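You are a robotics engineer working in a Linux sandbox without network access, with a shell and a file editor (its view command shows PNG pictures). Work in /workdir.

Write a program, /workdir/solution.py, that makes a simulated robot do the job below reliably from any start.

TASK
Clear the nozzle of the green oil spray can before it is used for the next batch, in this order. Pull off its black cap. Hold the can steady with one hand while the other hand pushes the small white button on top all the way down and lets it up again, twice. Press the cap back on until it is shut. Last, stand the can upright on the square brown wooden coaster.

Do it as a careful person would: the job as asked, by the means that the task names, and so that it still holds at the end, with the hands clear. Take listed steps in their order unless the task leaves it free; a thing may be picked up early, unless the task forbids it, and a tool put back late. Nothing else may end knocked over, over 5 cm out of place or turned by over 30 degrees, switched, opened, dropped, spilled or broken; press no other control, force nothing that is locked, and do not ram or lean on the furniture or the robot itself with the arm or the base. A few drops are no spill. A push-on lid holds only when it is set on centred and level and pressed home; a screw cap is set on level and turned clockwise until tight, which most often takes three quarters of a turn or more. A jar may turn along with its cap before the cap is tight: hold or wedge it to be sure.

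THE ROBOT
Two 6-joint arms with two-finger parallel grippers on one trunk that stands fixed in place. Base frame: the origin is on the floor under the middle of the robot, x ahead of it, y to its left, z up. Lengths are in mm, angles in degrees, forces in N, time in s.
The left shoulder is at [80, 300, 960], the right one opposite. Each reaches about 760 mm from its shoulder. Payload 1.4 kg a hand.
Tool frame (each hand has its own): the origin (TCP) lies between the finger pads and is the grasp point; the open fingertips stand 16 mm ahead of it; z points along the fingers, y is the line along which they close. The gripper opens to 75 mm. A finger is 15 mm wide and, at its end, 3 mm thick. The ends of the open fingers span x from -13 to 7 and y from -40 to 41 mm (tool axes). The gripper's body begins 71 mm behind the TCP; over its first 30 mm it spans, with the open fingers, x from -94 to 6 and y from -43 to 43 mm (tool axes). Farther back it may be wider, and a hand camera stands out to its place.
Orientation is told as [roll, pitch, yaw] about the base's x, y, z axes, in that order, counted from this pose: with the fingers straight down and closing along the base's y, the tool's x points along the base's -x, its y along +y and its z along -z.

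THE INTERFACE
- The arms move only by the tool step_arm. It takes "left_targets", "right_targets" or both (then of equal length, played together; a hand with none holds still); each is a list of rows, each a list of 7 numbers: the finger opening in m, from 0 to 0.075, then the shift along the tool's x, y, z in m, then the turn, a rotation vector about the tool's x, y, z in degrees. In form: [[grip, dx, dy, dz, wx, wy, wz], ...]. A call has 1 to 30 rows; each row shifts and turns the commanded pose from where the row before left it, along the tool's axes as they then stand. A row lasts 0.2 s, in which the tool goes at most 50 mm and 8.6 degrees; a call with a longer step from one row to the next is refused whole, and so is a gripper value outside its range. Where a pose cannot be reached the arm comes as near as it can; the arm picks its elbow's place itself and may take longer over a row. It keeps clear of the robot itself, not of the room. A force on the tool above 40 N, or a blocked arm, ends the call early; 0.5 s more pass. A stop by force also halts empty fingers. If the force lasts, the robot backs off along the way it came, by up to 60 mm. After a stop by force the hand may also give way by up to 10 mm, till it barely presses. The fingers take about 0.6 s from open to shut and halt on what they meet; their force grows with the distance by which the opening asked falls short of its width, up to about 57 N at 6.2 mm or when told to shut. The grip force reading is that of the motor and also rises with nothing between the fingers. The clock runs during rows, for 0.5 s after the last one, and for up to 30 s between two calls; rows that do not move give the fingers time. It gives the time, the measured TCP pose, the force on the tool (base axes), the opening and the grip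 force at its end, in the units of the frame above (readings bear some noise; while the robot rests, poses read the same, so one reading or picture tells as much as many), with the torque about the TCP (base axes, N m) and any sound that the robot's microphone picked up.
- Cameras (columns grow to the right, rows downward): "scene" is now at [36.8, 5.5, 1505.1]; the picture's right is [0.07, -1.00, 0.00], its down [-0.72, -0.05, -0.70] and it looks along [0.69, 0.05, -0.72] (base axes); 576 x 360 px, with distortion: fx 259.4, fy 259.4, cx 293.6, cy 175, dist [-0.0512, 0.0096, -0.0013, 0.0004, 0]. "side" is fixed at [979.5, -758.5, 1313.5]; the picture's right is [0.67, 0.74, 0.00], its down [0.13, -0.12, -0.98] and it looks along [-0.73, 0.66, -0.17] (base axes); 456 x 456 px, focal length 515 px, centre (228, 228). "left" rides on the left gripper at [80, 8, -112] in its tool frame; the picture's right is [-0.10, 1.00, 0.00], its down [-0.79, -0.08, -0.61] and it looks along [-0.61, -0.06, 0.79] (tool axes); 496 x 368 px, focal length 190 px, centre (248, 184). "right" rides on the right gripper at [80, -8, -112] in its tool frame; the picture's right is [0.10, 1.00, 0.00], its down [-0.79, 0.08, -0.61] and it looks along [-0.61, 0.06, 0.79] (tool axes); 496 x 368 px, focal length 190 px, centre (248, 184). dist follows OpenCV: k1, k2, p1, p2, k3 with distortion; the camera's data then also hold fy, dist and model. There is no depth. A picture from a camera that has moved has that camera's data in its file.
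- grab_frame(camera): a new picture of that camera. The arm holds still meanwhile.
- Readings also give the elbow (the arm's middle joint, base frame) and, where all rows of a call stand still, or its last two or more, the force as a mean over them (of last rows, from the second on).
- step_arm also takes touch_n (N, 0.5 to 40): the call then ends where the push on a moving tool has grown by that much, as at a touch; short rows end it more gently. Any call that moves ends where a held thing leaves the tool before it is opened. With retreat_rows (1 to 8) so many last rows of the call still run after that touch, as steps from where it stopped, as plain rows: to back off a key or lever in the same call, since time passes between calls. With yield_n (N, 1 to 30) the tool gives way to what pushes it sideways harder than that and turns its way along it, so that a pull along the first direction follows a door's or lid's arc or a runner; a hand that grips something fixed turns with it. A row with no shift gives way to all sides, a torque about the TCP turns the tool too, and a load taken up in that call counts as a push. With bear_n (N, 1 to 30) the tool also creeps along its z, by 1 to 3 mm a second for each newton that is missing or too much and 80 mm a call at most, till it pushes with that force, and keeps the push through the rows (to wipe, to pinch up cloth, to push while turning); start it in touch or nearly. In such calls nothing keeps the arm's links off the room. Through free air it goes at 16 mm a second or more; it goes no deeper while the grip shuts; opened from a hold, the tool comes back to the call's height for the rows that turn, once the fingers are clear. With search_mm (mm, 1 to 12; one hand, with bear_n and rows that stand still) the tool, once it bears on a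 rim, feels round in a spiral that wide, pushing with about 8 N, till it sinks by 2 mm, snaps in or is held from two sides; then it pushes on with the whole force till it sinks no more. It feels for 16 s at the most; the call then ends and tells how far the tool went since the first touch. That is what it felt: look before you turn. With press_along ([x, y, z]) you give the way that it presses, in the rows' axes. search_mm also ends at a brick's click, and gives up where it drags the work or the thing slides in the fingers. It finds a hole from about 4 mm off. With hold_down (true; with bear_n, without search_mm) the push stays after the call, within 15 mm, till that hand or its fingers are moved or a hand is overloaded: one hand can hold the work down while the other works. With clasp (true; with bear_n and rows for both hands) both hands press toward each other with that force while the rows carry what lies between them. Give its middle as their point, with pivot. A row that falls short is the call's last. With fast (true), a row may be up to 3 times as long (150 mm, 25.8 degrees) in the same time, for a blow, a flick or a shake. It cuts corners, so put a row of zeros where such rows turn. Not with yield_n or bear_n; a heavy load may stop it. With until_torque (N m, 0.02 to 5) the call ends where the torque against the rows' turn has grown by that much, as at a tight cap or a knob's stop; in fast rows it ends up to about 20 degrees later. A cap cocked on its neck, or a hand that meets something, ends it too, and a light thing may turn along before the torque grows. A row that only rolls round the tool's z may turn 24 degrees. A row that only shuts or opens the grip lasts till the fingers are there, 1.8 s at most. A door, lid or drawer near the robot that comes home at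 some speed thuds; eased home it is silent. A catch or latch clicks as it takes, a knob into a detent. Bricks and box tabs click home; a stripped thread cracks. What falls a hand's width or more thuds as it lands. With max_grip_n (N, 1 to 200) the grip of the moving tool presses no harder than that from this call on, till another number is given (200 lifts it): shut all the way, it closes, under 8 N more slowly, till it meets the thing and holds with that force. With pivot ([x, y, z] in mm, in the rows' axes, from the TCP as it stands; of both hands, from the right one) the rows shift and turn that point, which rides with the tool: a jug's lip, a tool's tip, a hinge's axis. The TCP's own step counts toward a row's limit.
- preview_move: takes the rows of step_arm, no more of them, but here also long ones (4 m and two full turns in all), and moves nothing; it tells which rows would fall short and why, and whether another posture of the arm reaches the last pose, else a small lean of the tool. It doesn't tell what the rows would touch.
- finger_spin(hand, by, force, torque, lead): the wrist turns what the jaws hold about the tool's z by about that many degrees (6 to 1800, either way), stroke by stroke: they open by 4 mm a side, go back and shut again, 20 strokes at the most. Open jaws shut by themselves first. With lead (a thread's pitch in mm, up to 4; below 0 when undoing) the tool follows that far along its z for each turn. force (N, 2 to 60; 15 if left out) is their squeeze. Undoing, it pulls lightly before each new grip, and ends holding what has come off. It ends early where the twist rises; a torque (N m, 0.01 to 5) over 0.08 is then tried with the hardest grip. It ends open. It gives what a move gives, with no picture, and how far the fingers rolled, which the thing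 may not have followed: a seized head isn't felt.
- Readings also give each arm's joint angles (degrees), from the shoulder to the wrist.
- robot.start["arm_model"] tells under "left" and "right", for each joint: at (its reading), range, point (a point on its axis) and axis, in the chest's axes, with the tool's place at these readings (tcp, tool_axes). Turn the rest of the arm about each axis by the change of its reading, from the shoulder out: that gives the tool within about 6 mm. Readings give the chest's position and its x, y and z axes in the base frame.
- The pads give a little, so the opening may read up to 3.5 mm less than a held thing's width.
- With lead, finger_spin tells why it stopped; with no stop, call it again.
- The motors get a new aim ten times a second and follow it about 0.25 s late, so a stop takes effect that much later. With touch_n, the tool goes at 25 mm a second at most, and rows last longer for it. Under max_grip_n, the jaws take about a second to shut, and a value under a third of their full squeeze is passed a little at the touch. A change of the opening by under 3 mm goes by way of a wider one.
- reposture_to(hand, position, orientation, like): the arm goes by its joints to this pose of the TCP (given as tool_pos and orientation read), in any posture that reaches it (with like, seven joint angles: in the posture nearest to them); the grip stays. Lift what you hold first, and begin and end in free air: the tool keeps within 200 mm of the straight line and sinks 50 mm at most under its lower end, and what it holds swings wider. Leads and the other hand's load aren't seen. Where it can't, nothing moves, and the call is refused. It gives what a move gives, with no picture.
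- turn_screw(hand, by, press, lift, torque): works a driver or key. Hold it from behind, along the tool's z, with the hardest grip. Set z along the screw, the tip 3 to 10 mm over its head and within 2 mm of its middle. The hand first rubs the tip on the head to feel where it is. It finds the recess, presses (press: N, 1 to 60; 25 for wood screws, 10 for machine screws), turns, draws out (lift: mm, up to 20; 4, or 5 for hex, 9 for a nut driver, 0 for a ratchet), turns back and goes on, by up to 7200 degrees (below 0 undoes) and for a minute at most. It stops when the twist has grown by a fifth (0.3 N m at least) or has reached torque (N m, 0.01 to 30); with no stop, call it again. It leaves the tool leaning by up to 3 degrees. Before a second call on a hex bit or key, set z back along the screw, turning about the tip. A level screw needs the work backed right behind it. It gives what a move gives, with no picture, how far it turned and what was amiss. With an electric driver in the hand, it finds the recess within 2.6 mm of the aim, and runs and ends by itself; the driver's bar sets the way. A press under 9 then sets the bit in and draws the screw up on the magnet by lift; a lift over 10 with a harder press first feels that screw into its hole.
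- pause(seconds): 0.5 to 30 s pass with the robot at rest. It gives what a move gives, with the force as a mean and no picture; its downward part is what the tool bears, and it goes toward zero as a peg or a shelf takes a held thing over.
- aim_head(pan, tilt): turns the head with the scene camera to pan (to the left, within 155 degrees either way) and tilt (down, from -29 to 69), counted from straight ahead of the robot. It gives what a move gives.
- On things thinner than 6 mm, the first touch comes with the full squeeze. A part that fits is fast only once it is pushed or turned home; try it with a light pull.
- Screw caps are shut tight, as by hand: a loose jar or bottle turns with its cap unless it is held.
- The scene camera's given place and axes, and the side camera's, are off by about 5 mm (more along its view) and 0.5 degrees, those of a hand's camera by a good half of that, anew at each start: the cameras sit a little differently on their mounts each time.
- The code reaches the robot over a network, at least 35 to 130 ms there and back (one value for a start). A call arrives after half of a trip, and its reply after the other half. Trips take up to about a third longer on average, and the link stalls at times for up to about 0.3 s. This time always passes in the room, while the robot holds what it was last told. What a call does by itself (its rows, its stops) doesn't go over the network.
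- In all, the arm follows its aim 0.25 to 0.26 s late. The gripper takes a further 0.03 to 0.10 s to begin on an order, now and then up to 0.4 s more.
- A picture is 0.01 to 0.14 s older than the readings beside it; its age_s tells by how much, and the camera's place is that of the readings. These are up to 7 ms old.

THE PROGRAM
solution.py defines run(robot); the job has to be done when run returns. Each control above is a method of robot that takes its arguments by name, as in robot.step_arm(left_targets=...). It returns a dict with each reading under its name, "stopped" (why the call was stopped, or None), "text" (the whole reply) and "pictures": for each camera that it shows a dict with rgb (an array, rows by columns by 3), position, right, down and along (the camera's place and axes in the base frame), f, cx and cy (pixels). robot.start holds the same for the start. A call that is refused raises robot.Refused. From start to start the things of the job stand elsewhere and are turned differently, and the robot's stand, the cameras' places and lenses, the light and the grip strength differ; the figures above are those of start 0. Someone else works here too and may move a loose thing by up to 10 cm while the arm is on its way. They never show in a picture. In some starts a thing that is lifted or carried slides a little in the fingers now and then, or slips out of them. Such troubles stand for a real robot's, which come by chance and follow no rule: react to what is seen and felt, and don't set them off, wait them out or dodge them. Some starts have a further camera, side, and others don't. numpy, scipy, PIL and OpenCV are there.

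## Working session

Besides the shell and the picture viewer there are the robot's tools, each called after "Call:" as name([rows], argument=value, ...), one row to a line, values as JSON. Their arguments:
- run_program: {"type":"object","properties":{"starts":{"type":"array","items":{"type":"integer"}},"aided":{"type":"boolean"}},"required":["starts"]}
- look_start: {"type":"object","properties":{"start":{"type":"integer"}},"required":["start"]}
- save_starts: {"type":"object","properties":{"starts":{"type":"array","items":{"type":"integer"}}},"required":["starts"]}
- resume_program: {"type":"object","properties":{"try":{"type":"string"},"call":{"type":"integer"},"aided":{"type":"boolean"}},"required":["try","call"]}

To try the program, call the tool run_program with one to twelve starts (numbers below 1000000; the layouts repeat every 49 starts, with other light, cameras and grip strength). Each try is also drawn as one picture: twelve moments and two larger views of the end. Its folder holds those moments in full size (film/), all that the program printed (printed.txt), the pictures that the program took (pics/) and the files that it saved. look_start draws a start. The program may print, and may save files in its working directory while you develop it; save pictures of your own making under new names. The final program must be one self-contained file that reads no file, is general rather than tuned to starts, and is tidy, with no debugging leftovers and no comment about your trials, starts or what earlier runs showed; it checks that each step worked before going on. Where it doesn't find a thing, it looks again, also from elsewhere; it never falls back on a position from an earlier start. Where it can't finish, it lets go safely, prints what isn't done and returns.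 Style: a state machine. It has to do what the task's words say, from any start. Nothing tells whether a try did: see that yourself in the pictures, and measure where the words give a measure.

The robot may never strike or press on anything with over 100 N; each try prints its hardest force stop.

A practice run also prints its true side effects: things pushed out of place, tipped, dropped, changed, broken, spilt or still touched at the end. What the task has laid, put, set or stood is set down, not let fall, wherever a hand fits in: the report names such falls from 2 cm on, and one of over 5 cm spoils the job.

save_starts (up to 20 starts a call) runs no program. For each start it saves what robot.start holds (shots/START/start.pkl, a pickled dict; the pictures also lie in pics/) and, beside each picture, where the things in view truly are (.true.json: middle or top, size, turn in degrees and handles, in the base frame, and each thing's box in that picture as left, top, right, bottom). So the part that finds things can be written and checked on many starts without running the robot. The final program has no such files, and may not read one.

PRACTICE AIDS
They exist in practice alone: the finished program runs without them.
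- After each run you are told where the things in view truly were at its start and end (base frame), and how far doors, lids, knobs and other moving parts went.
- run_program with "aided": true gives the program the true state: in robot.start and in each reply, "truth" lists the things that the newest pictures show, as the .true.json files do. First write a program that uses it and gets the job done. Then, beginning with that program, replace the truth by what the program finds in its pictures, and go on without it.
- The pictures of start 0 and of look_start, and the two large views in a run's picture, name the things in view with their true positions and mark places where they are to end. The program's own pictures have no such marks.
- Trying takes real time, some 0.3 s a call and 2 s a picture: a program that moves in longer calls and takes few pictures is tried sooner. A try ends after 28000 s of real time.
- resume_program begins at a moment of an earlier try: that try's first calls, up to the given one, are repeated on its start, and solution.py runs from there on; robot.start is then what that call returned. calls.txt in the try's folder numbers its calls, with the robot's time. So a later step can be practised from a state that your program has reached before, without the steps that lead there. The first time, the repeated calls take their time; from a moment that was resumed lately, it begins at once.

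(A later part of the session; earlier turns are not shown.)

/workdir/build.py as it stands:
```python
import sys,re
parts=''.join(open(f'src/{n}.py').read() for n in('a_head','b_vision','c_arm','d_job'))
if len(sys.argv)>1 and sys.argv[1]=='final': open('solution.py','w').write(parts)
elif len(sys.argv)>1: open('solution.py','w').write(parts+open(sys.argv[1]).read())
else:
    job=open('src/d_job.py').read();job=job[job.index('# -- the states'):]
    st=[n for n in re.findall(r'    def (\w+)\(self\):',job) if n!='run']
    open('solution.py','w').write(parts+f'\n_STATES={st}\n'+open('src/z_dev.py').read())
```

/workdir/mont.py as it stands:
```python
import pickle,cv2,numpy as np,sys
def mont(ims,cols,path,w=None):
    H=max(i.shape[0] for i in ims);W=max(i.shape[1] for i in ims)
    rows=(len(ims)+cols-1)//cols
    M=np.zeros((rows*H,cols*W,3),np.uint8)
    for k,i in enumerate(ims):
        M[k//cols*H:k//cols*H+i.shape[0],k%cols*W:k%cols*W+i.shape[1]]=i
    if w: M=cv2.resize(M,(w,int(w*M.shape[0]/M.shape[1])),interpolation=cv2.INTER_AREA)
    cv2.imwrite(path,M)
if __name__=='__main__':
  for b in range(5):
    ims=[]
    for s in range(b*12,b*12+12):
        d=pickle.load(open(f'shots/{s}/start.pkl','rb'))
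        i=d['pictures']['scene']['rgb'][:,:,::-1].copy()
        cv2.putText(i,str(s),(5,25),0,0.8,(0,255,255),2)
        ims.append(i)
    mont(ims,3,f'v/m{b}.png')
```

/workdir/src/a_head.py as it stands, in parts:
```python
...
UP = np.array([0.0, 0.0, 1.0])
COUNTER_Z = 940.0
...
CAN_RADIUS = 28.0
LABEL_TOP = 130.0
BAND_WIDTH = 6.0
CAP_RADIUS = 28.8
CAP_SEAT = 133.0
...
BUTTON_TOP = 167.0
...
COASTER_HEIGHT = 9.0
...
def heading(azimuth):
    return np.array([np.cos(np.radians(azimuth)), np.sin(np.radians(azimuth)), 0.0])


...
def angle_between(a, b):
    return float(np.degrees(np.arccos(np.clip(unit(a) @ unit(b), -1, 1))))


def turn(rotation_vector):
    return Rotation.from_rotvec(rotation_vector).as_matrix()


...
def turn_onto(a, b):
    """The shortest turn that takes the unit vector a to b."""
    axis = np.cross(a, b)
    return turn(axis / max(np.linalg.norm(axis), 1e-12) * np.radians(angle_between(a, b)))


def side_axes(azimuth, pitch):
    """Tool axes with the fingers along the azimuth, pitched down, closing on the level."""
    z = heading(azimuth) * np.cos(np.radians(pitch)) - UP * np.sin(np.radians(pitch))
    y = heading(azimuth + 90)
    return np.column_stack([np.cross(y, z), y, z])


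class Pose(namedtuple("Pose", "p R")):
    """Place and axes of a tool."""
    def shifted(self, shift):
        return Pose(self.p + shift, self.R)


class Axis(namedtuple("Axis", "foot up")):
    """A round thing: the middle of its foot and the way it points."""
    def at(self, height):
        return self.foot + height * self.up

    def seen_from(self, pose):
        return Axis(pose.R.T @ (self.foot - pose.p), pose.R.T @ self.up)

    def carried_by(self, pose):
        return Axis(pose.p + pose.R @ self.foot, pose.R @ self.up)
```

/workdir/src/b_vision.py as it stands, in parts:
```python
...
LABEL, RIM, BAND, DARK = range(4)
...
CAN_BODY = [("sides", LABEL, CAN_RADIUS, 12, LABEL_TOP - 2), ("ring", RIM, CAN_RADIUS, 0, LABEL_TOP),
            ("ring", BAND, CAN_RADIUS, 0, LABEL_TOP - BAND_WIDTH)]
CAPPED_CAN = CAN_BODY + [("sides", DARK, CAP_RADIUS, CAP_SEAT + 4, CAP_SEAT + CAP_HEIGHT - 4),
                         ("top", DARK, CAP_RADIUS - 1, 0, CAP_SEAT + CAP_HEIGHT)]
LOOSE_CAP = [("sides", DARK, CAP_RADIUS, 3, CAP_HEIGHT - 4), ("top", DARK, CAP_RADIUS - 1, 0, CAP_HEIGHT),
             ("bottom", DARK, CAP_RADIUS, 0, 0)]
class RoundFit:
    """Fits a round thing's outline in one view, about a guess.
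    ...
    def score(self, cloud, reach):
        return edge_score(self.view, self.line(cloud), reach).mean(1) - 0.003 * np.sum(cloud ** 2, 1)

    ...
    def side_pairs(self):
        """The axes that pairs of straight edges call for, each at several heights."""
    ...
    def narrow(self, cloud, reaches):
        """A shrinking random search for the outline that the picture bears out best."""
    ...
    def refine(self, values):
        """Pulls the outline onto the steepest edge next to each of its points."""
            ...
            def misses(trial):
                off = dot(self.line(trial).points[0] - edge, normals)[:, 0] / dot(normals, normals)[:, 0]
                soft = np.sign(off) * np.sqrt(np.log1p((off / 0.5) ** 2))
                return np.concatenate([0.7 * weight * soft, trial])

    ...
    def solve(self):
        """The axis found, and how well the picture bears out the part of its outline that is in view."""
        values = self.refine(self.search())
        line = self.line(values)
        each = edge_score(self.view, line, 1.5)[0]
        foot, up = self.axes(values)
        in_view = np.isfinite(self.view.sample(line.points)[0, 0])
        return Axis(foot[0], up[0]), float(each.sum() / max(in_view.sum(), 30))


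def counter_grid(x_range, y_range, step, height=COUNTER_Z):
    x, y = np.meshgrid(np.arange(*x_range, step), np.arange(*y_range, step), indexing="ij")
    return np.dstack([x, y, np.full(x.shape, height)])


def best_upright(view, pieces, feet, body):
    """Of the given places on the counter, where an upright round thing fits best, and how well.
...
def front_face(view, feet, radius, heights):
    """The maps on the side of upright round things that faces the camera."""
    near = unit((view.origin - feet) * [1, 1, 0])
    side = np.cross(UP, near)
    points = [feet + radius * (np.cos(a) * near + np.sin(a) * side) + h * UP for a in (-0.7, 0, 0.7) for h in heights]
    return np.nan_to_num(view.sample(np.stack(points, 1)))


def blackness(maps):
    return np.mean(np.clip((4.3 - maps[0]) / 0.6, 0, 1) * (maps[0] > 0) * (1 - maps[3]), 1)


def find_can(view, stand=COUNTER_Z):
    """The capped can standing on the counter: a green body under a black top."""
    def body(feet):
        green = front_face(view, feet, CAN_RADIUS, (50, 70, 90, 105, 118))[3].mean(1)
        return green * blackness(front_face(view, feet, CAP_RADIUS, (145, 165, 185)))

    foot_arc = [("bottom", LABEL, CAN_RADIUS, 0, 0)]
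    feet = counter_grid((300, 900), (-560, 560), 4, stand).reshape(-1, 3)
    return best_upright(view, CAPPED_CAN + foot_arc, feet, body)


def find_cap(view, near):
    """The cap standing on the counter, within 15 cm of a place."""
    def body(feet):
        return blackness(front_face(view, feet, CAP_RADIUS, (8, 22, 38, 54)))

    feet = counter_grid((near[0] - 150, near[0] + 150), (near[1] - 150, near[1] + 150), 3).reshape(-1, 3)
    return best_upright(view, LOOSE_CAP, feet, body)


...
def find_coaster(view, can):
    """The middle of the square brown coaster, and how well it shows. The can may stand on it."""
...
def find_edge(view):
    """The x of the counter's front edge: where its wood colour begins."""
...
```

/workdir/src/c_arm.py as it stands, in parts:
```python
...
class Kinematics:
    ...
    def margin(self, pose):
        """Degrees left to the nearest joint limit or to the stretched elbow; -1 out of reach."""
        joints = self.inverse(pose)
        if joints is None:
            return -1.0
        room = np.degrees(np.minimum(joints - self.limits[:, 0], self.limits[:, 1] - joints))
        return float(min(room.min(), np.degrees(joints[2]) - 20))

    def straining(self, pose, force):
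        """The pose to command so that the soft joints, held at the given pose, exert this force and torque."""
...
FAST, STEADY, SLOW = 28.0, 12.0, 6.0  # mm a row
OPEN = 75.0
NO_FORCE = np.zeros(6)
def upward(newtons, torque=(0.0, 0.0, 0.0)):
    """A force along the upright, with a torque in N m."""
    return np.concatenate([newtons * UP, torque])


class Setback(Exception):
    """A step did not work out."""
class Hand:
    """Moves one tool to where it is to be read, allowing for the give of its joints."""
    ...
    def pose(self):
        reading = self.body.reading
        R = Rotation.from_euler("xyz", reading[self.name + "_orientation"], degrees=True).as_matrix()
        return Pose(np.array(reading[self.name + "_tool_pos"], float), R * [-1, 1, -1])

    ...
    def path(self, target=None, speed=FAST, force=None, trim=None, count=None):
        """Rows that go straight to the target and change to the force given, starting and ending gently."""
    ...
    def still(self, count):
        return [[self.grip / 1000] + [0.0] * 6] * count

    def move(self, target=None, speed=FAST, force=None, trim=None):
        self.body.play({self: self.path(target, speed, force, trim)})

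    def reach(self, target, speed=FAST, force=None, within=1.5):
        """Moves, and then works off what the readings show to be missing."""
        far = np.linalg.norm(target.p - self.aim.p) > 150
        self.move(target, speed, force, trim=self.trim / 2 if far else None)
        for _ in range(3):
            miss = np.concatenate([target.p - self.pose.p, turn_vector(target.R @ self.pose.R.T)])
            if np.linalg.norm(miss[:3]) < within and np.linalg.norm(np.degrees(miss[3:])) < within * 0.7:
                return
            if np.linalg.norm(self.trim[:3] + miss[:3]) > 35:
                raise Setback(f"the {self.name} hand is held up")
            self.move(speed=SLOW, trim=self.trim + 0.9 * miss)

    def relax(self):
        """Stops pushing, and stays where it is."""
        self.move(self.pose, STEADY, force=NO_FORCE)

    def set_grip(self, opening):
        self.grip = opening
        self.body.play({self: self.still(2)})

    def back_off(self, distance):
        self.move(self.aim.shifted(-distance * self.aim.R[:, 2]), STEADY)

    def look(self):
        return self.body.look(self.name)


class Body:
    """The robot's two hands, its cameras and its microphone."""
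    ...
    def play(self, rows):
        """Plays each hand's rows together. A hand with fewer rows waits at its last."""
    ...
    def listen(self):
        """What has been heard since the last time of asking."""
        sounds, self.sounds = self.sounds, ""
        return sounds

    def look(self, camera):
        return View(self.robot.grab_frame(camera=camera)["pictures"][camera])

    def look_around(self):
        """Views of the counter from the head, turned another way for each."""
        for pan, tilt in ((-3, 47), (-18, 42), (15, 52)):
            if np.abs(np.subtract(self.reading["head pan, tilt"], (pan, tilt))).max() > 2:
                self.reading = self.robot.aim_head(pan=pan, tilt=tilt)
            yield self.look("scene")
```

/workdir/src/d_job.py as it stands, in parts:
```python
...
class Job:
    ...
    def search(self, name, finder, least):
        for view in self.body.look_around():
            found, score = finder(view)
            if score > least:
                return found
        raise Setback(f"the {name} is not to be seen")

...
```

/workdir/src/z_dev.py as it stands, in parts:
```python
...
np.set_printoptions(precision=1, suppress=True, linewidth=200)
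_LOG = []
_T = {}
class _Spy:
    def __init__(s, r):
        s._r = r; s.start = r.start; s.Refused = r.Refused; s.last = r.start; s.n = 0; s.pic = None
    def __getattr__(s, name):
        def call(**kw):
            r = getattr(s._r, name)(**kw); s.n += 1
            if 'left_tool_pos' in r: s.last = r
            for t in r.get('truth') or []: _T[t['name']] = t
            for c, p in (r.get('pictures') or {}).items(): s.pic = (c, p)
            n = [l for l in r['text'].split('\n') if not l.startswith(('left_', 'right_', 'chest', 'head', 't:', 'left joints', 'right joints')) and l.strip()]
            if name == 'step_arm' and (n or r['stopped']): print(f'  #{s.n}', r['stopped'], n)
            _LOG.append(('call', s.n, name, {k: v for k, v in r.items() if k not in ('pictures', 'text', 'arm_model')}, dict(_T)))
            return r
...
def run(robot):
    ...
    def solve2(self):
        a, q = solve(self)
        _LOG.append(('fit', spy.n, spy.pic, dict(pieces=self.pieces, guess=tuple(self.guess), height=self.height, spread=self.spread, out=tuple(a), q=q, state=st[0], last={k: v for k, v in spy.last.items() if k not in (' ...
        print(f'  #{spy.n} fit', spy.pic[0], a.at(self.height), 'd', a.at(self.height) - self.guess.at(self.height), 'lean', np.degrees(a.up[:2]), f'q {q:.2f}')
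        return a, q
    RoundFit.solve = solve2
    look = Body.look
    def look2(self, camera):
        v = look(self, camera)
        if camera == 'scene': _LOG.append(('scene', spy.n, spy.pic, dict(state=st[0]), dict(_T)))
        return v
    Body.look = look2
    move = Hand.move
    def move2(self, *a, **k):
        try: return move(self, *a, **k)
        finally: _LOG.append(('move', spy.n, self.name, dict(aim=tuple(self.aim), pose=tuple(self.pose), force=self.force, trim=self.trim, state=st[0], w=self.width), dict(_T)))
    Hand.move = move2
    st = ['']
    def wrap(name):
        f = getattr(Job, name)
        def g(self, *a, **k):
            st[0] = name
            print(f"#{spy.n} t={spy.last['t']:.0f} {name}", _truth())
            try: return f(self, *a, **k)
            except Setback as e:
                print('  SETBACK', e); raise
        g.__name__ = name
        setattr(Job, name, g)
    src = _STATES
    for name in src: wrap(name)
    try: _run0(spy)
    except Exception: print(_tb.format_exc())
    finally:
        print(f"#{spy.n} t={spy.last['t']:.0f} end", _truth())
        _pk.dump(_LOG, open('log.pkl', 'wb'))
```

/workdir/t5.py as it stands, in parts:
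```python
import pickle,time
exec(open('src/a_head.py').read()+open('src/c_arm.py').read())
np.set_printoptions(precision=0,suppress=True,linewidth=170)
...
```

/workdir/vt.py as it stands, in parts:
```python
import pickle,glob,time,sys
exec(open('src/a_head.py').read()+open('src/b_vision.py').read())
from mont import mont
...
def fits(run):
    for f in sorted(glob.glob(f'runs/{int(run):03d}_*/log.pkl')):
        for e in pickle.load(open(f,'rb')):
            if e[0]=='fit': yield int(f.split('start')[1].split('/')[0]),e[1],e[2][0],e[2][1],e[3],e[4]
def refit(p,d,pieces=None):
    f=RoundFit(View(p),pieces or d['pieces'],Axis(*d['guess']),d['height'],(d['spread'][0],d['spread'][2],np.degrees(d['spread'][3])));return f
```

```bash
cd /workdir; cat > t9.py <<'E'
exec(open('vt.py').read())
for s,n,c,p,d,T in fits(14):
    if (s,n)!=(1,90): continue
    f=refit(p,d);a=f.narrow(f.side_pairs(),(1.5,1.2,1.2,1.2));print(a,f.score(a[None],1.2))
    b=f.search();print(b,f.score(b[None],1.2));r=f.refine(b);print(r,f.score(r[None],1.2))
    sp=f.side_pairs();sc=f.score(sp,1.5);print(sp[sc.argmax()],sc.max(),f.score(sp[sc.argmax()][None],1.2))
E
python t9.py
```

```text
[ 0.87  1.6   0.19 -0.06  0.39] [0.3]
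[ 0.91  1.28  0.2  -0.08  0.67] [0.3]
[ 1.22 -0.44 -0.14  0.28 -0.02] [0.2]
[ 0.81  1.69  0.    0.28 -0.14] 0.3047146975201249 [0.28]
```

```bash
cd /workdir; python - <<'E'
s=open('src/b_vision.py').read()
s=s.replace('0.7 * weight * soft','1.2 * weight * soft')
s=s.replace('''        values = self.refine(self.search())
''','''        rough = self.search()
        values = self.refine(rough)
        if self.score(values, 1.2)[0] < 0.92 * self.score(rough, 1.2)[0]:
            values = rough
''')
s=s.replace('0.003 * np.sum(cloud ** 2, 1)','0.003 * np.sum(cloud ** 2, -1)')
a=s.index('def find_can(');b=s.index('def find_cap(')
s=s[:a]+'''def find_can(view, capped, stand=COUNTER_Z):
    """The can standing on the counter: a green body, under a black top if it is capped."""
    def body(feet):
        green = front_face(view, feet, CAN_RADIUS, (50, 70, 90, 105, 118))[3].mean(1)
        return green * blackness(front_face(view, feet, CAP_RADIUS, (145, 165, 185))) if capped else green

    pieces = (CAPPED_CAN if capped else CAN_BODY) + [("bottom", LABEL, CAN_RADIUS, 0, 0)]
    return best_upright(view, pieces, counter_grid((300, 900), (-560, 560), 4, stand).reshape(-1, 3), body)


'''+s[b:]
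open('src/b_vision.py','w').write(s)
s=open('src/a_head.py').read()
s=s.replace('CAP_RADIUS = 28.8','CAP_RADIUS = 28.5')
open('src/a_head.py','w').write(s)
s=open('src/c_arm.py').read()
s=s.replace('''            if np.linalg.norm(self.trim[:3] + miss[:3]) > 35:
                raise Setback(f"the {self.name} hand is held up")
''','''            if np.linalg.norm(self.trim[:3] + miss[:3]) > 40:
                raise Setback(f"the {self.name} hand is held up")
''')
s=s.replace('''    def relax(self):''','''    def pulse(self, peak, end):
        """Rows that raise the force to a peak, keep it a moment, and bring it down to the end value."""
        return self.path(force=peak, count=7) + self.still(2) + self.path(force=end, count=3)

    def relax(self):''')
open('src/c_arm.py','w').write(s)
E
cat > src/d_job.py <<'E'

# ---------------------------------------------------------------- the job

# How a hand takes a thing: the tool point's height on its axis, how far short of the axis, the pitch.
Grasp = namedtuple("Grasp", "height short pitch")
CAN_GRASP = Grasp(96.0, 4.0, 11.0)  # low enough to keep off the cap, pitched to keep the camera off the counter
CAP_GRASP = Grasp(43.0, 3.0, 30.0)
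SEATED_CAP_GRASP = CAP_GRASP._replace(height=CAP_SEAT + CAP_GRASP.height)
ON_BUTTON = Grasp(BUTTON_TOP + 7.0, 0.0, 12.0)

# The hands work face to face at a spot near the counter's edge, where both are at their stiffest.
HOLD_AZIMUTH, WORK_AZIMUTH, PARK_AZIMUTH = 90.0, -67.0, -45.0
CAN_WEIGHT = 2.6
CARRY_HEIGHT = 23.0


def grasp_pose(thing, grasp, azimuth, standoff=0.0):
    level = turn_onto(UP, thing.up)
    R = level @ side_axes(azimuth, grasp.pitch)
    return Pose(thing.at(grasp.height) - grasp.short * level @ heading(azimuth) - standoff * R[:, 2], R)


def swung(pose, about, to, angle):
    """The pose, turned about the upright through one point and moved with it to another."""
    spin = turn(np.radians(angle) * UP)
    return Pose(to + spin @ (pose.p - about), spin @ pose.R)


def sight(hand, pieces, guess, height, spread):
    """Where the hand's camera sees a round thing that should be near the guess.

    The spread is the doubt about the guess: sideways, along the axis, and in its lean.
    """
    view = hand.look()
    for doubt in (np.array(spread), np.maximum(spread, (14, 14, 4))):
        thing, score = RoundFit(view, pieces, guess, height, doubt).solve()
        if score > 0.42:
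            return thing
    raise Setback(f"the {hand.name} hand does not see what it is after")


def close_in(hand, pieces, thing, grasp, azimuth, standoffs, raised=0.0):
    """Steers the hand up to a thing by its own camera; gives the thing as last seen."""
    def goal(standoff):
        return grasp_pose(thing, grasp, azimuth, standoff).shifted(raised * UP)

    hand.reach(goal(standoffs[0]).shifted((30 - raised) * UP), within=5)
    spread = (14, 14, 4)
    for standoff in standoffs[1:]:
        thing = sight(hand, pieces, thing, grasp.height, spread)
        spread = (8, 5, 2.5)
        way, ahead = goal(standoff).p - hand.pose.p, goal(standoff).R[:, 2]
        if abs(way @ goal(standoff).R[:, 1]) > 8:
            hand.move(goal(standoff + way @ ahead), STEADY)
        hand.reach(goal(standoff), STEADY, within=3 if standoff else 1.5)
    for _ in range(3):
        thing = sight(hand, pieces, thing, grasp.height, (5, 3, 2))
        if np.linalg.norm(goal(0).p - hand.pose.p) < 3 and angle_between(goal(0).R[:, 1], hand.pose.R[:, 1]) < 2:
            break
        hand.reach(goal(0), SLOW)
    return thing


class Load:
    """A thing in a hand. Poses are given as for the first grip; a slide in the fingers is made up for."""

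    def __init__(self, hand, pieces, thing, grasp, azimuth, weight=0.0):
        self.hand, self.pieces, self.height, self.weight = hand, pieces, grasp.height, weight
        self.thing = close_in(hand, pieces, thing, grasp, azimuth, (90, 35, 0))
        hand.set_grip(0)
        if not hand.holding:
            raise Setback(f"the {hand.name} hand closed to {hand.width:.0f} mm")
        self.taken_at = hand.pose
        self.first = self.now = self.thing.seen_from(self.taken_at)

    def corrected(self, pose):
        R = pose.R @ turn_onto(self.now.up, self.first.up)
        return Pose(pose.p + pose.R @ self.first.foot - R @ self.now.foot, R)

    def check(self, least=4.0):
        """Looks at how the thing sits in the fingers; tells whether it has slid by more than the least."""
        hand = self.hand
        if not hand.holding:
            raise Setback(f"the {hand.name} hand has lost its load")
        seen = sight(hand, self.pieces, self.now.carried_by(hand.pose), self.height, (3, 6, 2)).seen_from(hand.pose)
        slid = np.linalg.norm(seen.at(self.height) - self.now.at(self.height)) > least
        slid |= angle_between(seen.up, self.now.up) > least
        if slid:
            self.now = seen
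        return slid

    def carry(self, pose, speed=STEADY, within=3.0):
        for _ in range(3):
            self.hand.move(self.corrected(pose), speed, force=upward(self.weight))
            if not self.check():
                break
        self.hand.reach(self.corrected(pose), SLOW, within=within)

    def set_down(self, pose):
        """Lowers the thing till its stand bears it, and lets go."""
        self.carry(pose.shifted(10 * UP), SLOW, within=2.0)
        self.hand.move(self.corrected(pose).shifted(-4 * UP), SLOW / 2)
        self.hand.move(force=upward(-1.0))
        self.hand.relax()
        self.hand.set_grip(OPEN)


class Job:
    """The state machine. Each state does one step, checks it, and names the next state."""

    def __init__(self, robot):
        self.body = Body(robot)
        self.left, self.right = self.body.left, self.body.right
        self.can = self.coaster = self.spot = self.cap_place = None  # as the head sees them
        self.can_for_left = None  # as the left hand sees it
        self.cap = None  # the load of the left hand
        self.capped, self.presses = True, 0

    # -- things that several states do

    @property
    def can_pieces(self):
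        return CAPPED_CAN if self.capped else CAN_BODY

    @staticmethod
    def go_home(hand):
        """Takes the hand back to beside its shoulder, clear of the work and of the head's view."""
        place = np.array([335.0, 1.1 * hand.arm.base[1], 1110.0])
        if hand.pose.p[2] < COUNTER_Z:
            hand.move(Pose(np.array([min(hand.aim.p[0], 300), hand.aim.p[1], 1015]), hand.aim.R))
        hand.move(Pose(place, side_axes(hand.arm.radial(place), 15)), force=NO_FORCE, trim=np.zeros(6))

    def withdraw(self, hand):
        hand.back_off(70)
        hand.move(hand.aim.shifted(25 * UP), STEADY)
        self.go_home(hand)

    def locate(self):
        """Finds the can and the coaster from the head; gives the view that showed them."""
        for view in self.body.look_around():
            can, can_score = find_can(view, self.capped)
            coaster, coaster_score = find_coaster(view, can.foot)
            if np.linalg.norm(can.foot - coaster) < 55:
                can, can_score = find_can(view, self.capped, COUNTER_Z + COASTER_HEIGHT)
            if can_score > 0.45 and coaster_score > 0.22:
                self.can, self.coaster = can, coaster
                return view
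        raise Setback("the can or the coaster is not to be seen")

    @staticmethod
    def can_azimuth(hand, place, wish):
        """The azimuth nearest to the wish, up to 20 degrees off the radial, and the room that it leaves."""
        radial = hand.arm.radial(place)
        for lean in (20, 10, 0):
            azimuth = float(np.clip(np.clip(wish, radial - lean, radial + lean), -62, 62))
            room = hand.arm.margin(grasp_pose(Axis(place, UP), CAN_GRASP, azimuth).shifted(CARRY_HEIGHT * UP))
            if room > 20:
                break
        return azimuth, room

    def move_can(self, hand, azimuth, place, end_azimuth):
        """Lifts the can a little, carries it to a place in short stretches, and sets it down there."""
        load = Load(hand, self.can_pieces, self.can, CAN_GRASP, azimuth, CAN_WEIGHT)
        middle = load.taken_at.p + CAN_GRASP.short * heading(azimuth)
        way = place - self.can.foot
        lift = (COUNTER_Z + CARRY_HEIGHT - self.can.foot[2]) * UP
        for share in np.linspace(0, 1, 2 + int(np.linalg.norm(way) / 110)):
            over = middle + share * way * [1, 1, 0] + lift
            load.carry(swung(load.taken_at, middle, over, share * (end_azimuth - azimuth)), STEADY if share else SLOW)
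        load.set_down(swung(load.taken_at, middle, middle + way, end_azimuth - azimuth))

    def over_can(self, gap, standoff=0.0):
        """The left hand's pose with the held cap in line with the can, this far above its seat."""
        can, cap = self.can_for_left, self.cap.now
        R = grasp_pose(can, CAP_GRASP, WORK_AZIMUTH).R
        R = turn_onto(R @ cap.up, can.up) @ R
        return Pose(can.at(CAP_SEAT + gap) - R @ cap.foot - standoff * heading(WORK_AZIMUTH), R)

    # -- the states

    def get_ready(self):
        self.go_home(self.right)
        self.go_home(self.left)
        return self.survey

    def survey(self):
        edge, rise = find_edge(self.locate())
        if self.capped and self.presses == 2:
            return self.judge_place
        if rise < 0.1:
            raise Setback("the counter's edge is not to be seen")
        spots = [np.array([edge + 62, y, COUNTER_Z]) for y in (100, 120, 140, 160, 180)]
        self.spot = next((spot for spot in spots if np.linalg.norm(spot - self.coaster) > 115), spots[-1])
        if np.linalg.norm(self.can.foot - self.spot) > 25:
            return self.bring_can
        self.spot = self.can.foot
        return self.hold_can

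    def bring_can(self):
        hand, end_azimuth = self.right, HOLD_AZIMUTH - 15
        azimuth, room = self.can_azimuth(hand, self.can.foot, end_azimuth)
        if room < 15 and self.can.foot[1] > 0:
            hand, end_azimuth = self.left, self.left.arm.radial(self.spot)
            azimuth, room = self.can_azimuth(hand, self.can.foot, end_azimuth)
        self.move_can(hand, azimuth, self.spot, end_azimuth)
        self.can = Axis(self.spot, UP)
        if hand is self.left:
            self.withdraw(hand)
        else:
            hand.back_off(70)
        return self.hold_can

    def hold_can(self):
        Load(self.right, self.can_pieces, self.can, CAN_GRASP, HOLD_AZIMUTH)
        self.can_for_left = self.can
        if self.capped:
            return self.pull_cap
        return self.press_button if self.presses < 2 else self.fetch_cap

    def pull_cap(self):
        left, right = self.left, self.right
        self.cap = cap = Load(left, CAPPED_CAN, self.can_for_left, SEATED_CAP_GRASP, WORK_AZIMUTH)
        self.can_for_left = cap.thing
        cap.pieces, cap.height = LOOSE_CAP, CAP_GRASP.height
        cap.first = cap.now = Axis(cap.first.at(CAP_SEAT), cap.first.up)
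        for pull in (11, 14, 18, 23):
            self.body.play({left: left.pulse(upward(pull), upward(7)), right: right.pulse(upward(-pull), upward(-7))})
            if left.pose.p[2] > cap.taken_at.p[2] + 20:
                break
        else:
            raise Setback("the cap does not come off")
        self.capped = not left.holding
        self.body.play({left: left.path(self.over_can(48), force=NO_FORCE, count=6),
                        right: right.path(force=NO_FORCE, count=6)})
        if self.capped:
            raise Setback("the fingers slid off the cap")
        return self.park_cap

    def park_cap(self):
        left, cap = self.left, self.cap
        way = np.array([5.0, 135.0, 0.0])
        seat = cap.first.carried_by(cap.taken_at)
        foot = self.can_for_left.at(CAP_SEAT) + way - CAP_SEAT * seat.up
        parked = swung(cap.taken_at, seat.foot, foot, PARK_AZIMUTH - WORK_AZIMUTH)
        self.cap_place = self.spot + way
        left.move(self.over_can(48, 80), STEADY)
        cap.carry(parked.shifted(30 * UP))
        cap.set_down(parked)
        self.cap = None
        left.back_off(60)
        sight(left, LOOSE_CAP, cap.first.carried_by(parked), CAP_GRASP.height, (8, 6, 3))
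        self.go_home(left)
        return self.press_button if self.presses < 2 else self.fetch_cap

    def press_button(self):
        left = self.left
        left.set_grip(0)
        while self.presses < 2:
            self.can_for_left = close_in(left, CAN_BODY, self.can_for_left, ON_BUTTON, WORK_AZIMUTH - 4,
                                         (70, 30, 0) if left.aim.p[1] > 250 else (0,), raised=15)
            above = left.aim
            left.move(above.shifted(-15 * UP), SLOW)
            self.body.listen()
            give = np.linalg.norm(left.arm.straining(left.aim, upward(-10)).p - left.aim.p) / 10
            self.body.play({left: left.pulse(upward(-22), upward(-min(15, 82 / give)))})
            clicked = "click" in self.body.listen()
            left.move(force=NO_FORCE)
            left.reach(above, SLOW)
            if not (clicked and self.right.holding):
                raise Setback("the button did not click")
            self.presses += 1
        self.withdraw(left)
        left.set_grip(OPEN)
        return self.fetch_cap

    def fetch_cap(self):
        for view in self.body.look_around():
            cap, score = find_cap(view, self.cap_place)
            if score > 0.5:
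                self.cap_place = cap.foot
                self.cap = Load(self.left, LOOSE_CAP, cap, CAP_GRASP, PARK_AZIMUTH)
                return self.shut_cap
        raise Setback("the cap is not to be seen")

    def shut_cap(self):
        left, cap = self.left, self.cap
        cap.carry(cap.taken_at.shifted(25 * UP), SLOW)
        left.reach(self.over_can(30, 85), STEADY, within=4)
        cap.check(least=0)
        left.move(self.over_can(46, 60), STEADY)
        for gap in (46, 22):
            left.reach(self.over_can(gap), STEADY)
            self.can_for_left = sight(left, CAN_BODY, self.can_for_left, LABEL_TOP, (5, 4, 2))
        left.reach(self.over_can(16), SLOW)
        left.move(self.over_can(0), SLOW / 2)
        self.body.listen()
        self.body.play({left: left.pulse(upward(-20), upward(-5))})
        left.move(force=NO_FORCE)
        if "snap" not in self.body.listen():
            raise Setback("the cap did not snap shut")
        self.capped, self.cap = True, None
        left.relax()
        left.set_grip(OPEN)
        left.back_off(60)
        sight(left, CAPPED_CAN, self.can_for_left, LABEL_TOP, (5, 4, 2))
        self.go_home(left)
        return self.let_go

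    def let_go(self):
        self.right.relax()
        self.right.set_grip(OPEN)
        self.withdraw(self.right)
        return self.survey

    def judge_place(self):
        return None if np.linalg.norm((self.can.foot - self.coaster)[:2]) < 13 else self.stand_can

    def stand_can(self):
        hand = self.right
        end_azimuth, _ = self.can_azimuth(hand, self.coaster, hand.arm.radial(self.can.foot))
        azimuth, _ = self.can_azimuth(hand, self.can.foot, end_azimuth)
        self.move_can(hand, azimuth, self.coaster + COASTER_HEIGHT * UP, end_azimuth)
        self.withdraw(hand)
        return self.survey

    def run(self):
        state = self.get_ready
        try:
            for _ in range(30):
                state = state()
                if state is None:
                    print("Done.")
                    return
        except Setback as setback:
            print("Not done:", setback)


def run(robot):
    Job(robot).run()
E
python - <<'E'
s=open('/workdir/src/z_dev.py').read()
s=s.replace("_LOG = []\n","_LOG = []\n_OUT = open('dev.txt', 'w')\ndef _p(*a): print(*a, file=_OUT, flush=True)\n")
s=s.replace("print(f'  #{s.n}'","_p(f'  #{s.n}'").replace("print(f'  #{spy.n} fit'","_p(f'  #{spy.n} fit'").replace("""print(f"#{spy.n} t={spy.last['t']:.0f} {name}\"""","""_p(f"#{spy.n} t={spy.last['t']:.0f} {name}\"""")
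s=s.replace("print('  SETBACK', e); raise","_p('  SETBACK', e); print(f'#{spy.n}', name, 'SETBACK', e); raise").replace("""print(f"#{spy.n} t={spy.last['t']:.0f} end\"""","""_p(f"#{spy.n} t={spy.last['t']:.0f} end\"""")
a=s.index('    move = Hand.move');b=s.index("    st = ['']")
s=s[:a]+'''    play = Body.play
    def play2(self, rows):
        try: return play(self, rows)
        finally:
            for h in rows: _LOG.append(('move', spy.n, h.name, dict(aim=tuple(h.aim), pose=tuple(h.pose), force=h.force, trim=h.trim, state=st[0], w=h.width), dict(_T)))
    Body.play = play2
    check = Load.check
    def check2(self, *a, **k):
        old = self.now; r = check(self, *a, **k)
        if r and not k: _p('  SLID', self.now.at(self.height) - old.at(self.height), angle_between(self.now.up, old.up)); print(f'#{spy.n}', st[0], 'slid', self.now.at(self.height) - old.at(self.height), round(angle_between(self.now.up, old.up)))
        return r
    Load.check = check2
'''+s[b:]
open('/workdir/src/z_dev.py','w').write(s)
E
python build.py; python -c "import solution"
```

```text
(no output)
```

Call:
run_program(starts=[1,4,15,24,32,39,21,46], aided=true)

```text
start 1: the program ran to its end; ended at 83 s after 66 calls; force stops 0; side effects: oil spray is still touched; oil spray/cap is still touched; picture: runs/020_start1/film.png
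truly, at the start (base frame, mm): oil spray can middle [548.0, 131.0, 1016.0], turned -132.0 degrees; wooden coaster middle [553.0, -94.0, 944.0], turned -90.0 degrees; spray can cap middle [548.0, 131.0, 1104.0], turned -132.0 degrees; right baking cupboard door middle [518.0, -346.0, 525.0], turned to 0.0 degrees (shut 0.0, open 108.0)
truly, at the end (base frame, mm): oil spray can middle [485.0, 121.0, 1018.0], turned -117.0 degrees; spray button middle [487.0, 131.0, 1103.0], slid to -0.0 (shut 0.0, open 3.0); wooden coaster middle [553.0, -94.0, 944.0], turned -90.0 degrees; spray can cap middle [474.0, 153.0, 1106.0], turned -122.0 degrees; side plate middle [850.0, 75.0, 950.0], turned -90.0 degrees
truly, parts that move: right baking cupboard door turns from 0 (shut) to 108 (open) degrees: 0 at the start, 0 to 0 on the way, 0 at the end; spray button slides from 0 (shut) to 3 (open) mm: -0 at the start, -0 to -0 on the way, -0 at the end
#66 park_cap SETBACK stopped in row 14 (left hand): the arm was blocked; the commanded pose is now the measured one
Not done: stopped in row 14 (left hand): the arm was blocked; the commanded pose is now the measured one

start 4: the program ran to its end; ended at 247 s after 202 calls; force stops 0; side effects: none; picture: runs/020_start4/film.png
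truly, at the start (base frame, mm): oil spray can middle [535.0, 204.0, 1016.0], turned -109.0 degrees; wooden coaster middle [481.0, -41.0, 944.0], turned 40.0 degrees; spray can cap middle [535.0, 204.0, 1104.0], turned -109.0 degrees
truly, at the end (base frame, mm): oil spray can middle [480.0, -41.0, 1025.0], turned -96.0 degrees; wooden coaster middle [481.0, -41.0, 944.0], turned 40.0 degrees; spray can cap middle [480.0, -41.0, 1113.0], turned -95.0 degrees; measuring jug middle [715.0, -440.0, 1012.0], turned -70.0 degrees
truly, parts that move: spray button slides from 0 (shut) to 3 (open) mm: -0 at the start, -0 to 3 on the way, -0 at the end; kitchen scale tare button slides from 0 (shut) to 2 (open) mm: -0 at the start, -0 to -0 on the way, -0 at the end
#35 bring_can slid [ 2.1  2.7 -2.3] 2
Done.

start 15: the program ran to its end; ended at 249 s after 205 calls; force stops 0; side effects: none; picture: runs/020_start15/film.png
truly, at the start (base frame, mm): oil spray can middle [518.0, 116.0, 1016.0], turned 172.0 degrees; wooden coaster middle [484.0, -122.0, 944.0], turned -9.0 degrees; spray can cap middle [518.0, 116.0, 1104.0], turned 172.0 degrees; right baking cupboard door middle [468.0, -446.0, 525.0], turned to 0.0 degrees (shut 0.0, open 108.0)
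truly, at the end (base frame, mm): oil spray can middle [485.0, -133.0, 1025.0], turned -176.0 degrees; wooden coaster middle [484.0, -122.0, 944.0], turned -10.0 degrees; spray can cap middle [485.0, -133.0, 1113.0], turned -173.0 degrees
truly, parts that move: right baking cupboard door turns from 0 (shut) to 108 (open) degrees: 0 at the start, 0 to 0 on the way, 0 at the end; top drawer slides from 0 (shut) to 615 (open) mm: 0 at the start, 0 to 0 on the way, 0 at the end; spray button slides from 0 (shut) to 3 (open) mm: -0 at the start, -0 to 2.6 on the way, -0 at the end
#135 shut_cap slid [-0.4  4.2 -0.3] 1
Done.

start 24: the program ran to its end; ended at 70 s after 62 calls; force stops 0; side effects: oil spray is still touched; picture: runs/020_start24/film.png
truly, at the start (base frame, mm): oil spray can middle [609.0, 57.0, 1016.0], turned 15.0 degrees; wooden coaster middle [643.0, -84.0, 944.0], turned -179.0 degrees; spray can cap middle [609.0, 57.0, 1104.0], turned 15.0 degrees; right baking cupboard door middle [568.0, -396.0, 525.0], turned to 0.0 degrees (shut 0.0, open 108.0)
truly, at the end (base frame, mm): oil spray can middle [551.0, 89.0, 1016.0], turned 32.0 degrees; wooden coaster middle [643.0, -84.0, 944.0], turned -179.0 degrees; spray can cap middle [551.0, 89.0, 1105.0], turned 32.0 degrees; side plate middle [900.0, 25.0, 950.0], turned -90.0 degrees
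truly, parts that move: right baking cupboard door turns from 0 (shut) to 108 (open) degrees: 0 at the start, 0 to 0 on the way, 0 at the end
#33 bring_can slid [16.   0.2  2.5] 4
#62 pull_cap SETBACK a pose was out of reach
Not done: a pose was out of reach

start 32: the program ran to its end; ended at 33 s after 27 calls; force stops 0; side effects: oil spray is still touched; oil spray/cap is still touched; picture: runs/020_start32/film.png
truly, at the start (base frame, mm): oil spray can middle [550.0, -139.0, 1016.0], turned 25.0 degrees; wooden coaster middle [584.0, -301.0, 944.0], turned 78.0 degrees; spray can cap middle [550.0, -139.0, 1104.0], turned 25.0 degrees; right baking cupboard door middle [468.0, -446.0, 525.0], turned to 0.0 degrees (shut 0.0, open 108.0)
truly, at the end (base frame, mm): oil spray can middle [554.0, -135.0, 1033.0], turned 25.0 degrees; wooden coaster middle [584.0, -301.0, 944.0], turned 78.0 degrees; spray can cap middle [549.0, -138.0, 1121.0], turned 25.0 degrees; side plate middle [800.0, -25.0, 950.0], turned -90.0 degrees; stoneware mixing bowl middle [835.0, -285.0, 1002.0], turned -90.0 degrees
truly, parts that move: right baking cupboard door turns from 0 (shut) to 108 (open) degrees: 0 at the start, 0 to 0 on the way, 0 at the end
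#23 bring_can slid [ 3.5 -0.1 -3.2] 4
#25 bring_can slid [-6.7  0.2  4.9] 1
#27 bring_can SETBACK the right hand does not see what it is after
Not done: the right hand does not see what it is after

start 39: the program ran to its end; ended at 242 s after 199 calls; force stops 0; side effects: oil spray is still touched; oil spray/cap is still touched; picture: runs/020_start39/film.png
truly, at the start (base frame, mm): oil spray can middle [618.0, 242.0, 1016.0], turned -138.0 degrees; wooden coaster middle [646.0, -144.0, 944.0], turned 48.0 degrees; spray can cap middle [618.0, 242.0, 1104.0], turned -138.0 degrees; right baking cupboard door middle [518.0, -246.0, 525.0], turned to 0.0 degrees (shut 0.0, open 108.0); left baking cupboard door middle [518.0, 182.0, 525.0], turned to 0.0 degrees (shut 0.0, open 108.0)
truly, at the end (base frame, mm): oil spray can middle [503.0, 111.0, 1051.0], turned -138.0 degrees; wooden coaster middle [646.0, -144.0, 944.0], turned 48.0 degrees; spray can cap middle [501.0, 108.0, 1139.0], turned -138.0 degrees; side plate middle [850.0, 175.0, 950.0], turned -90.0 degrees; stoneware mixing bowl middle [885.0, -85.0, 1002.0], turned -90.0 degrees
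truly, parts that move: right baking cupboard door turns from 0 (shut) to 108 (open) degrees: 0 at the start, 0 to 0 on the way, 0 at the end; left baking cupboard door turns from 0 (shut) to 108 (open) degrees: 0 at the start, 0 to 0 on the way, 0 at the end; spray button slides from 0 (shut) to 3 (open) mm: -0 at the start, -0 to 3 on the way, -0 at the end
#197 stand_can slid [ 5.1 -2.6 -3.9] 1
#199 stand_can SETBACK the right hand does not see what it is after
Not done: the right hand does not see what it is after

start 21: the program ran to its end; ended at 26 s after 17 calls; force stops 0; side effects: oil spray is still touched; oil spray/cap is still touched; picture: runs/020_start21/film.png
truly, at the start (base frame, mm): oil spray can middle [615.0, 145.0, 1016.0], turned 96.0 degrees; wooden coaster middle [631.0, -333.0, 944.0], turned 73.0 degrees; spray can cap middle [615.0, 145.0, 1104.0], turned 96.0 degrees; right baking cupboard door middle [518.0, -446.0, 525.0], turned to 0.0 degrees (shut 0.0, open 108.0)
truly, at the end (base frame, mm): oil spray can middle [617.0, 146.0, 1041.0], turned 96.0 degrees; wooden coaster middle [631.0, -333.0, 944.0], turned 73.0 degrees; spray can cap middle [617.0, 145.0, 1130.0], turned 96.0 degrees; side plate middle [850.0, -25.0, 950.0], turned -90.0 degrees; cooling rack middle [870.0, 300.0, 949.0], turned -90.0 degrees; teaspoon middle [1050.0, 195.0, 947.0], turned -90.0 degrees
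truly, parts that move: right baking cupboard door turns from 0 (shut) to 108 (open) degrees: 0 at the start, 0 to 0 on the way, 0 at the end
#17 bring_can SETBACK the right hand does not see what it is after
Not done: the right hand does not see what it is after

start 46: the program ran to its end; ended at 30 s after 25 calls; force stops 0; side effects: oil spray is still touched; picture: runs/020_start46/film.png
truly, at the start (base frame, mm): oil spray can middle [430.0, 125.0, 1016.0], turned -18.0 degrees; wooden coaster middle [404.0, -216.0, 944.0], turned -180.0 degrees; spray can cap middle [430.0, 125.0, 1104.0], turned -18.0 degrees
truly, at the end (base frame, mm): oil spray can middle [411.0, 112.0, 1047.0], turned -5.0 degrees; wooden coaster middle [404.0, -216.0, 944.0], turned -180.0 degrees; spray can cap middle [410.0, 111.0, 1136.0], turned -5.0 degrees; side plate middle [750.0, 25.0, 950.0], turned -90.0 degrees; cooling rack middle [770.0, 350.0, 949.0], turned -90.0 degrees
#25 bring_can SETBACK the right hand does not see what it is after
Not done: the right hand does not see what it is after
```

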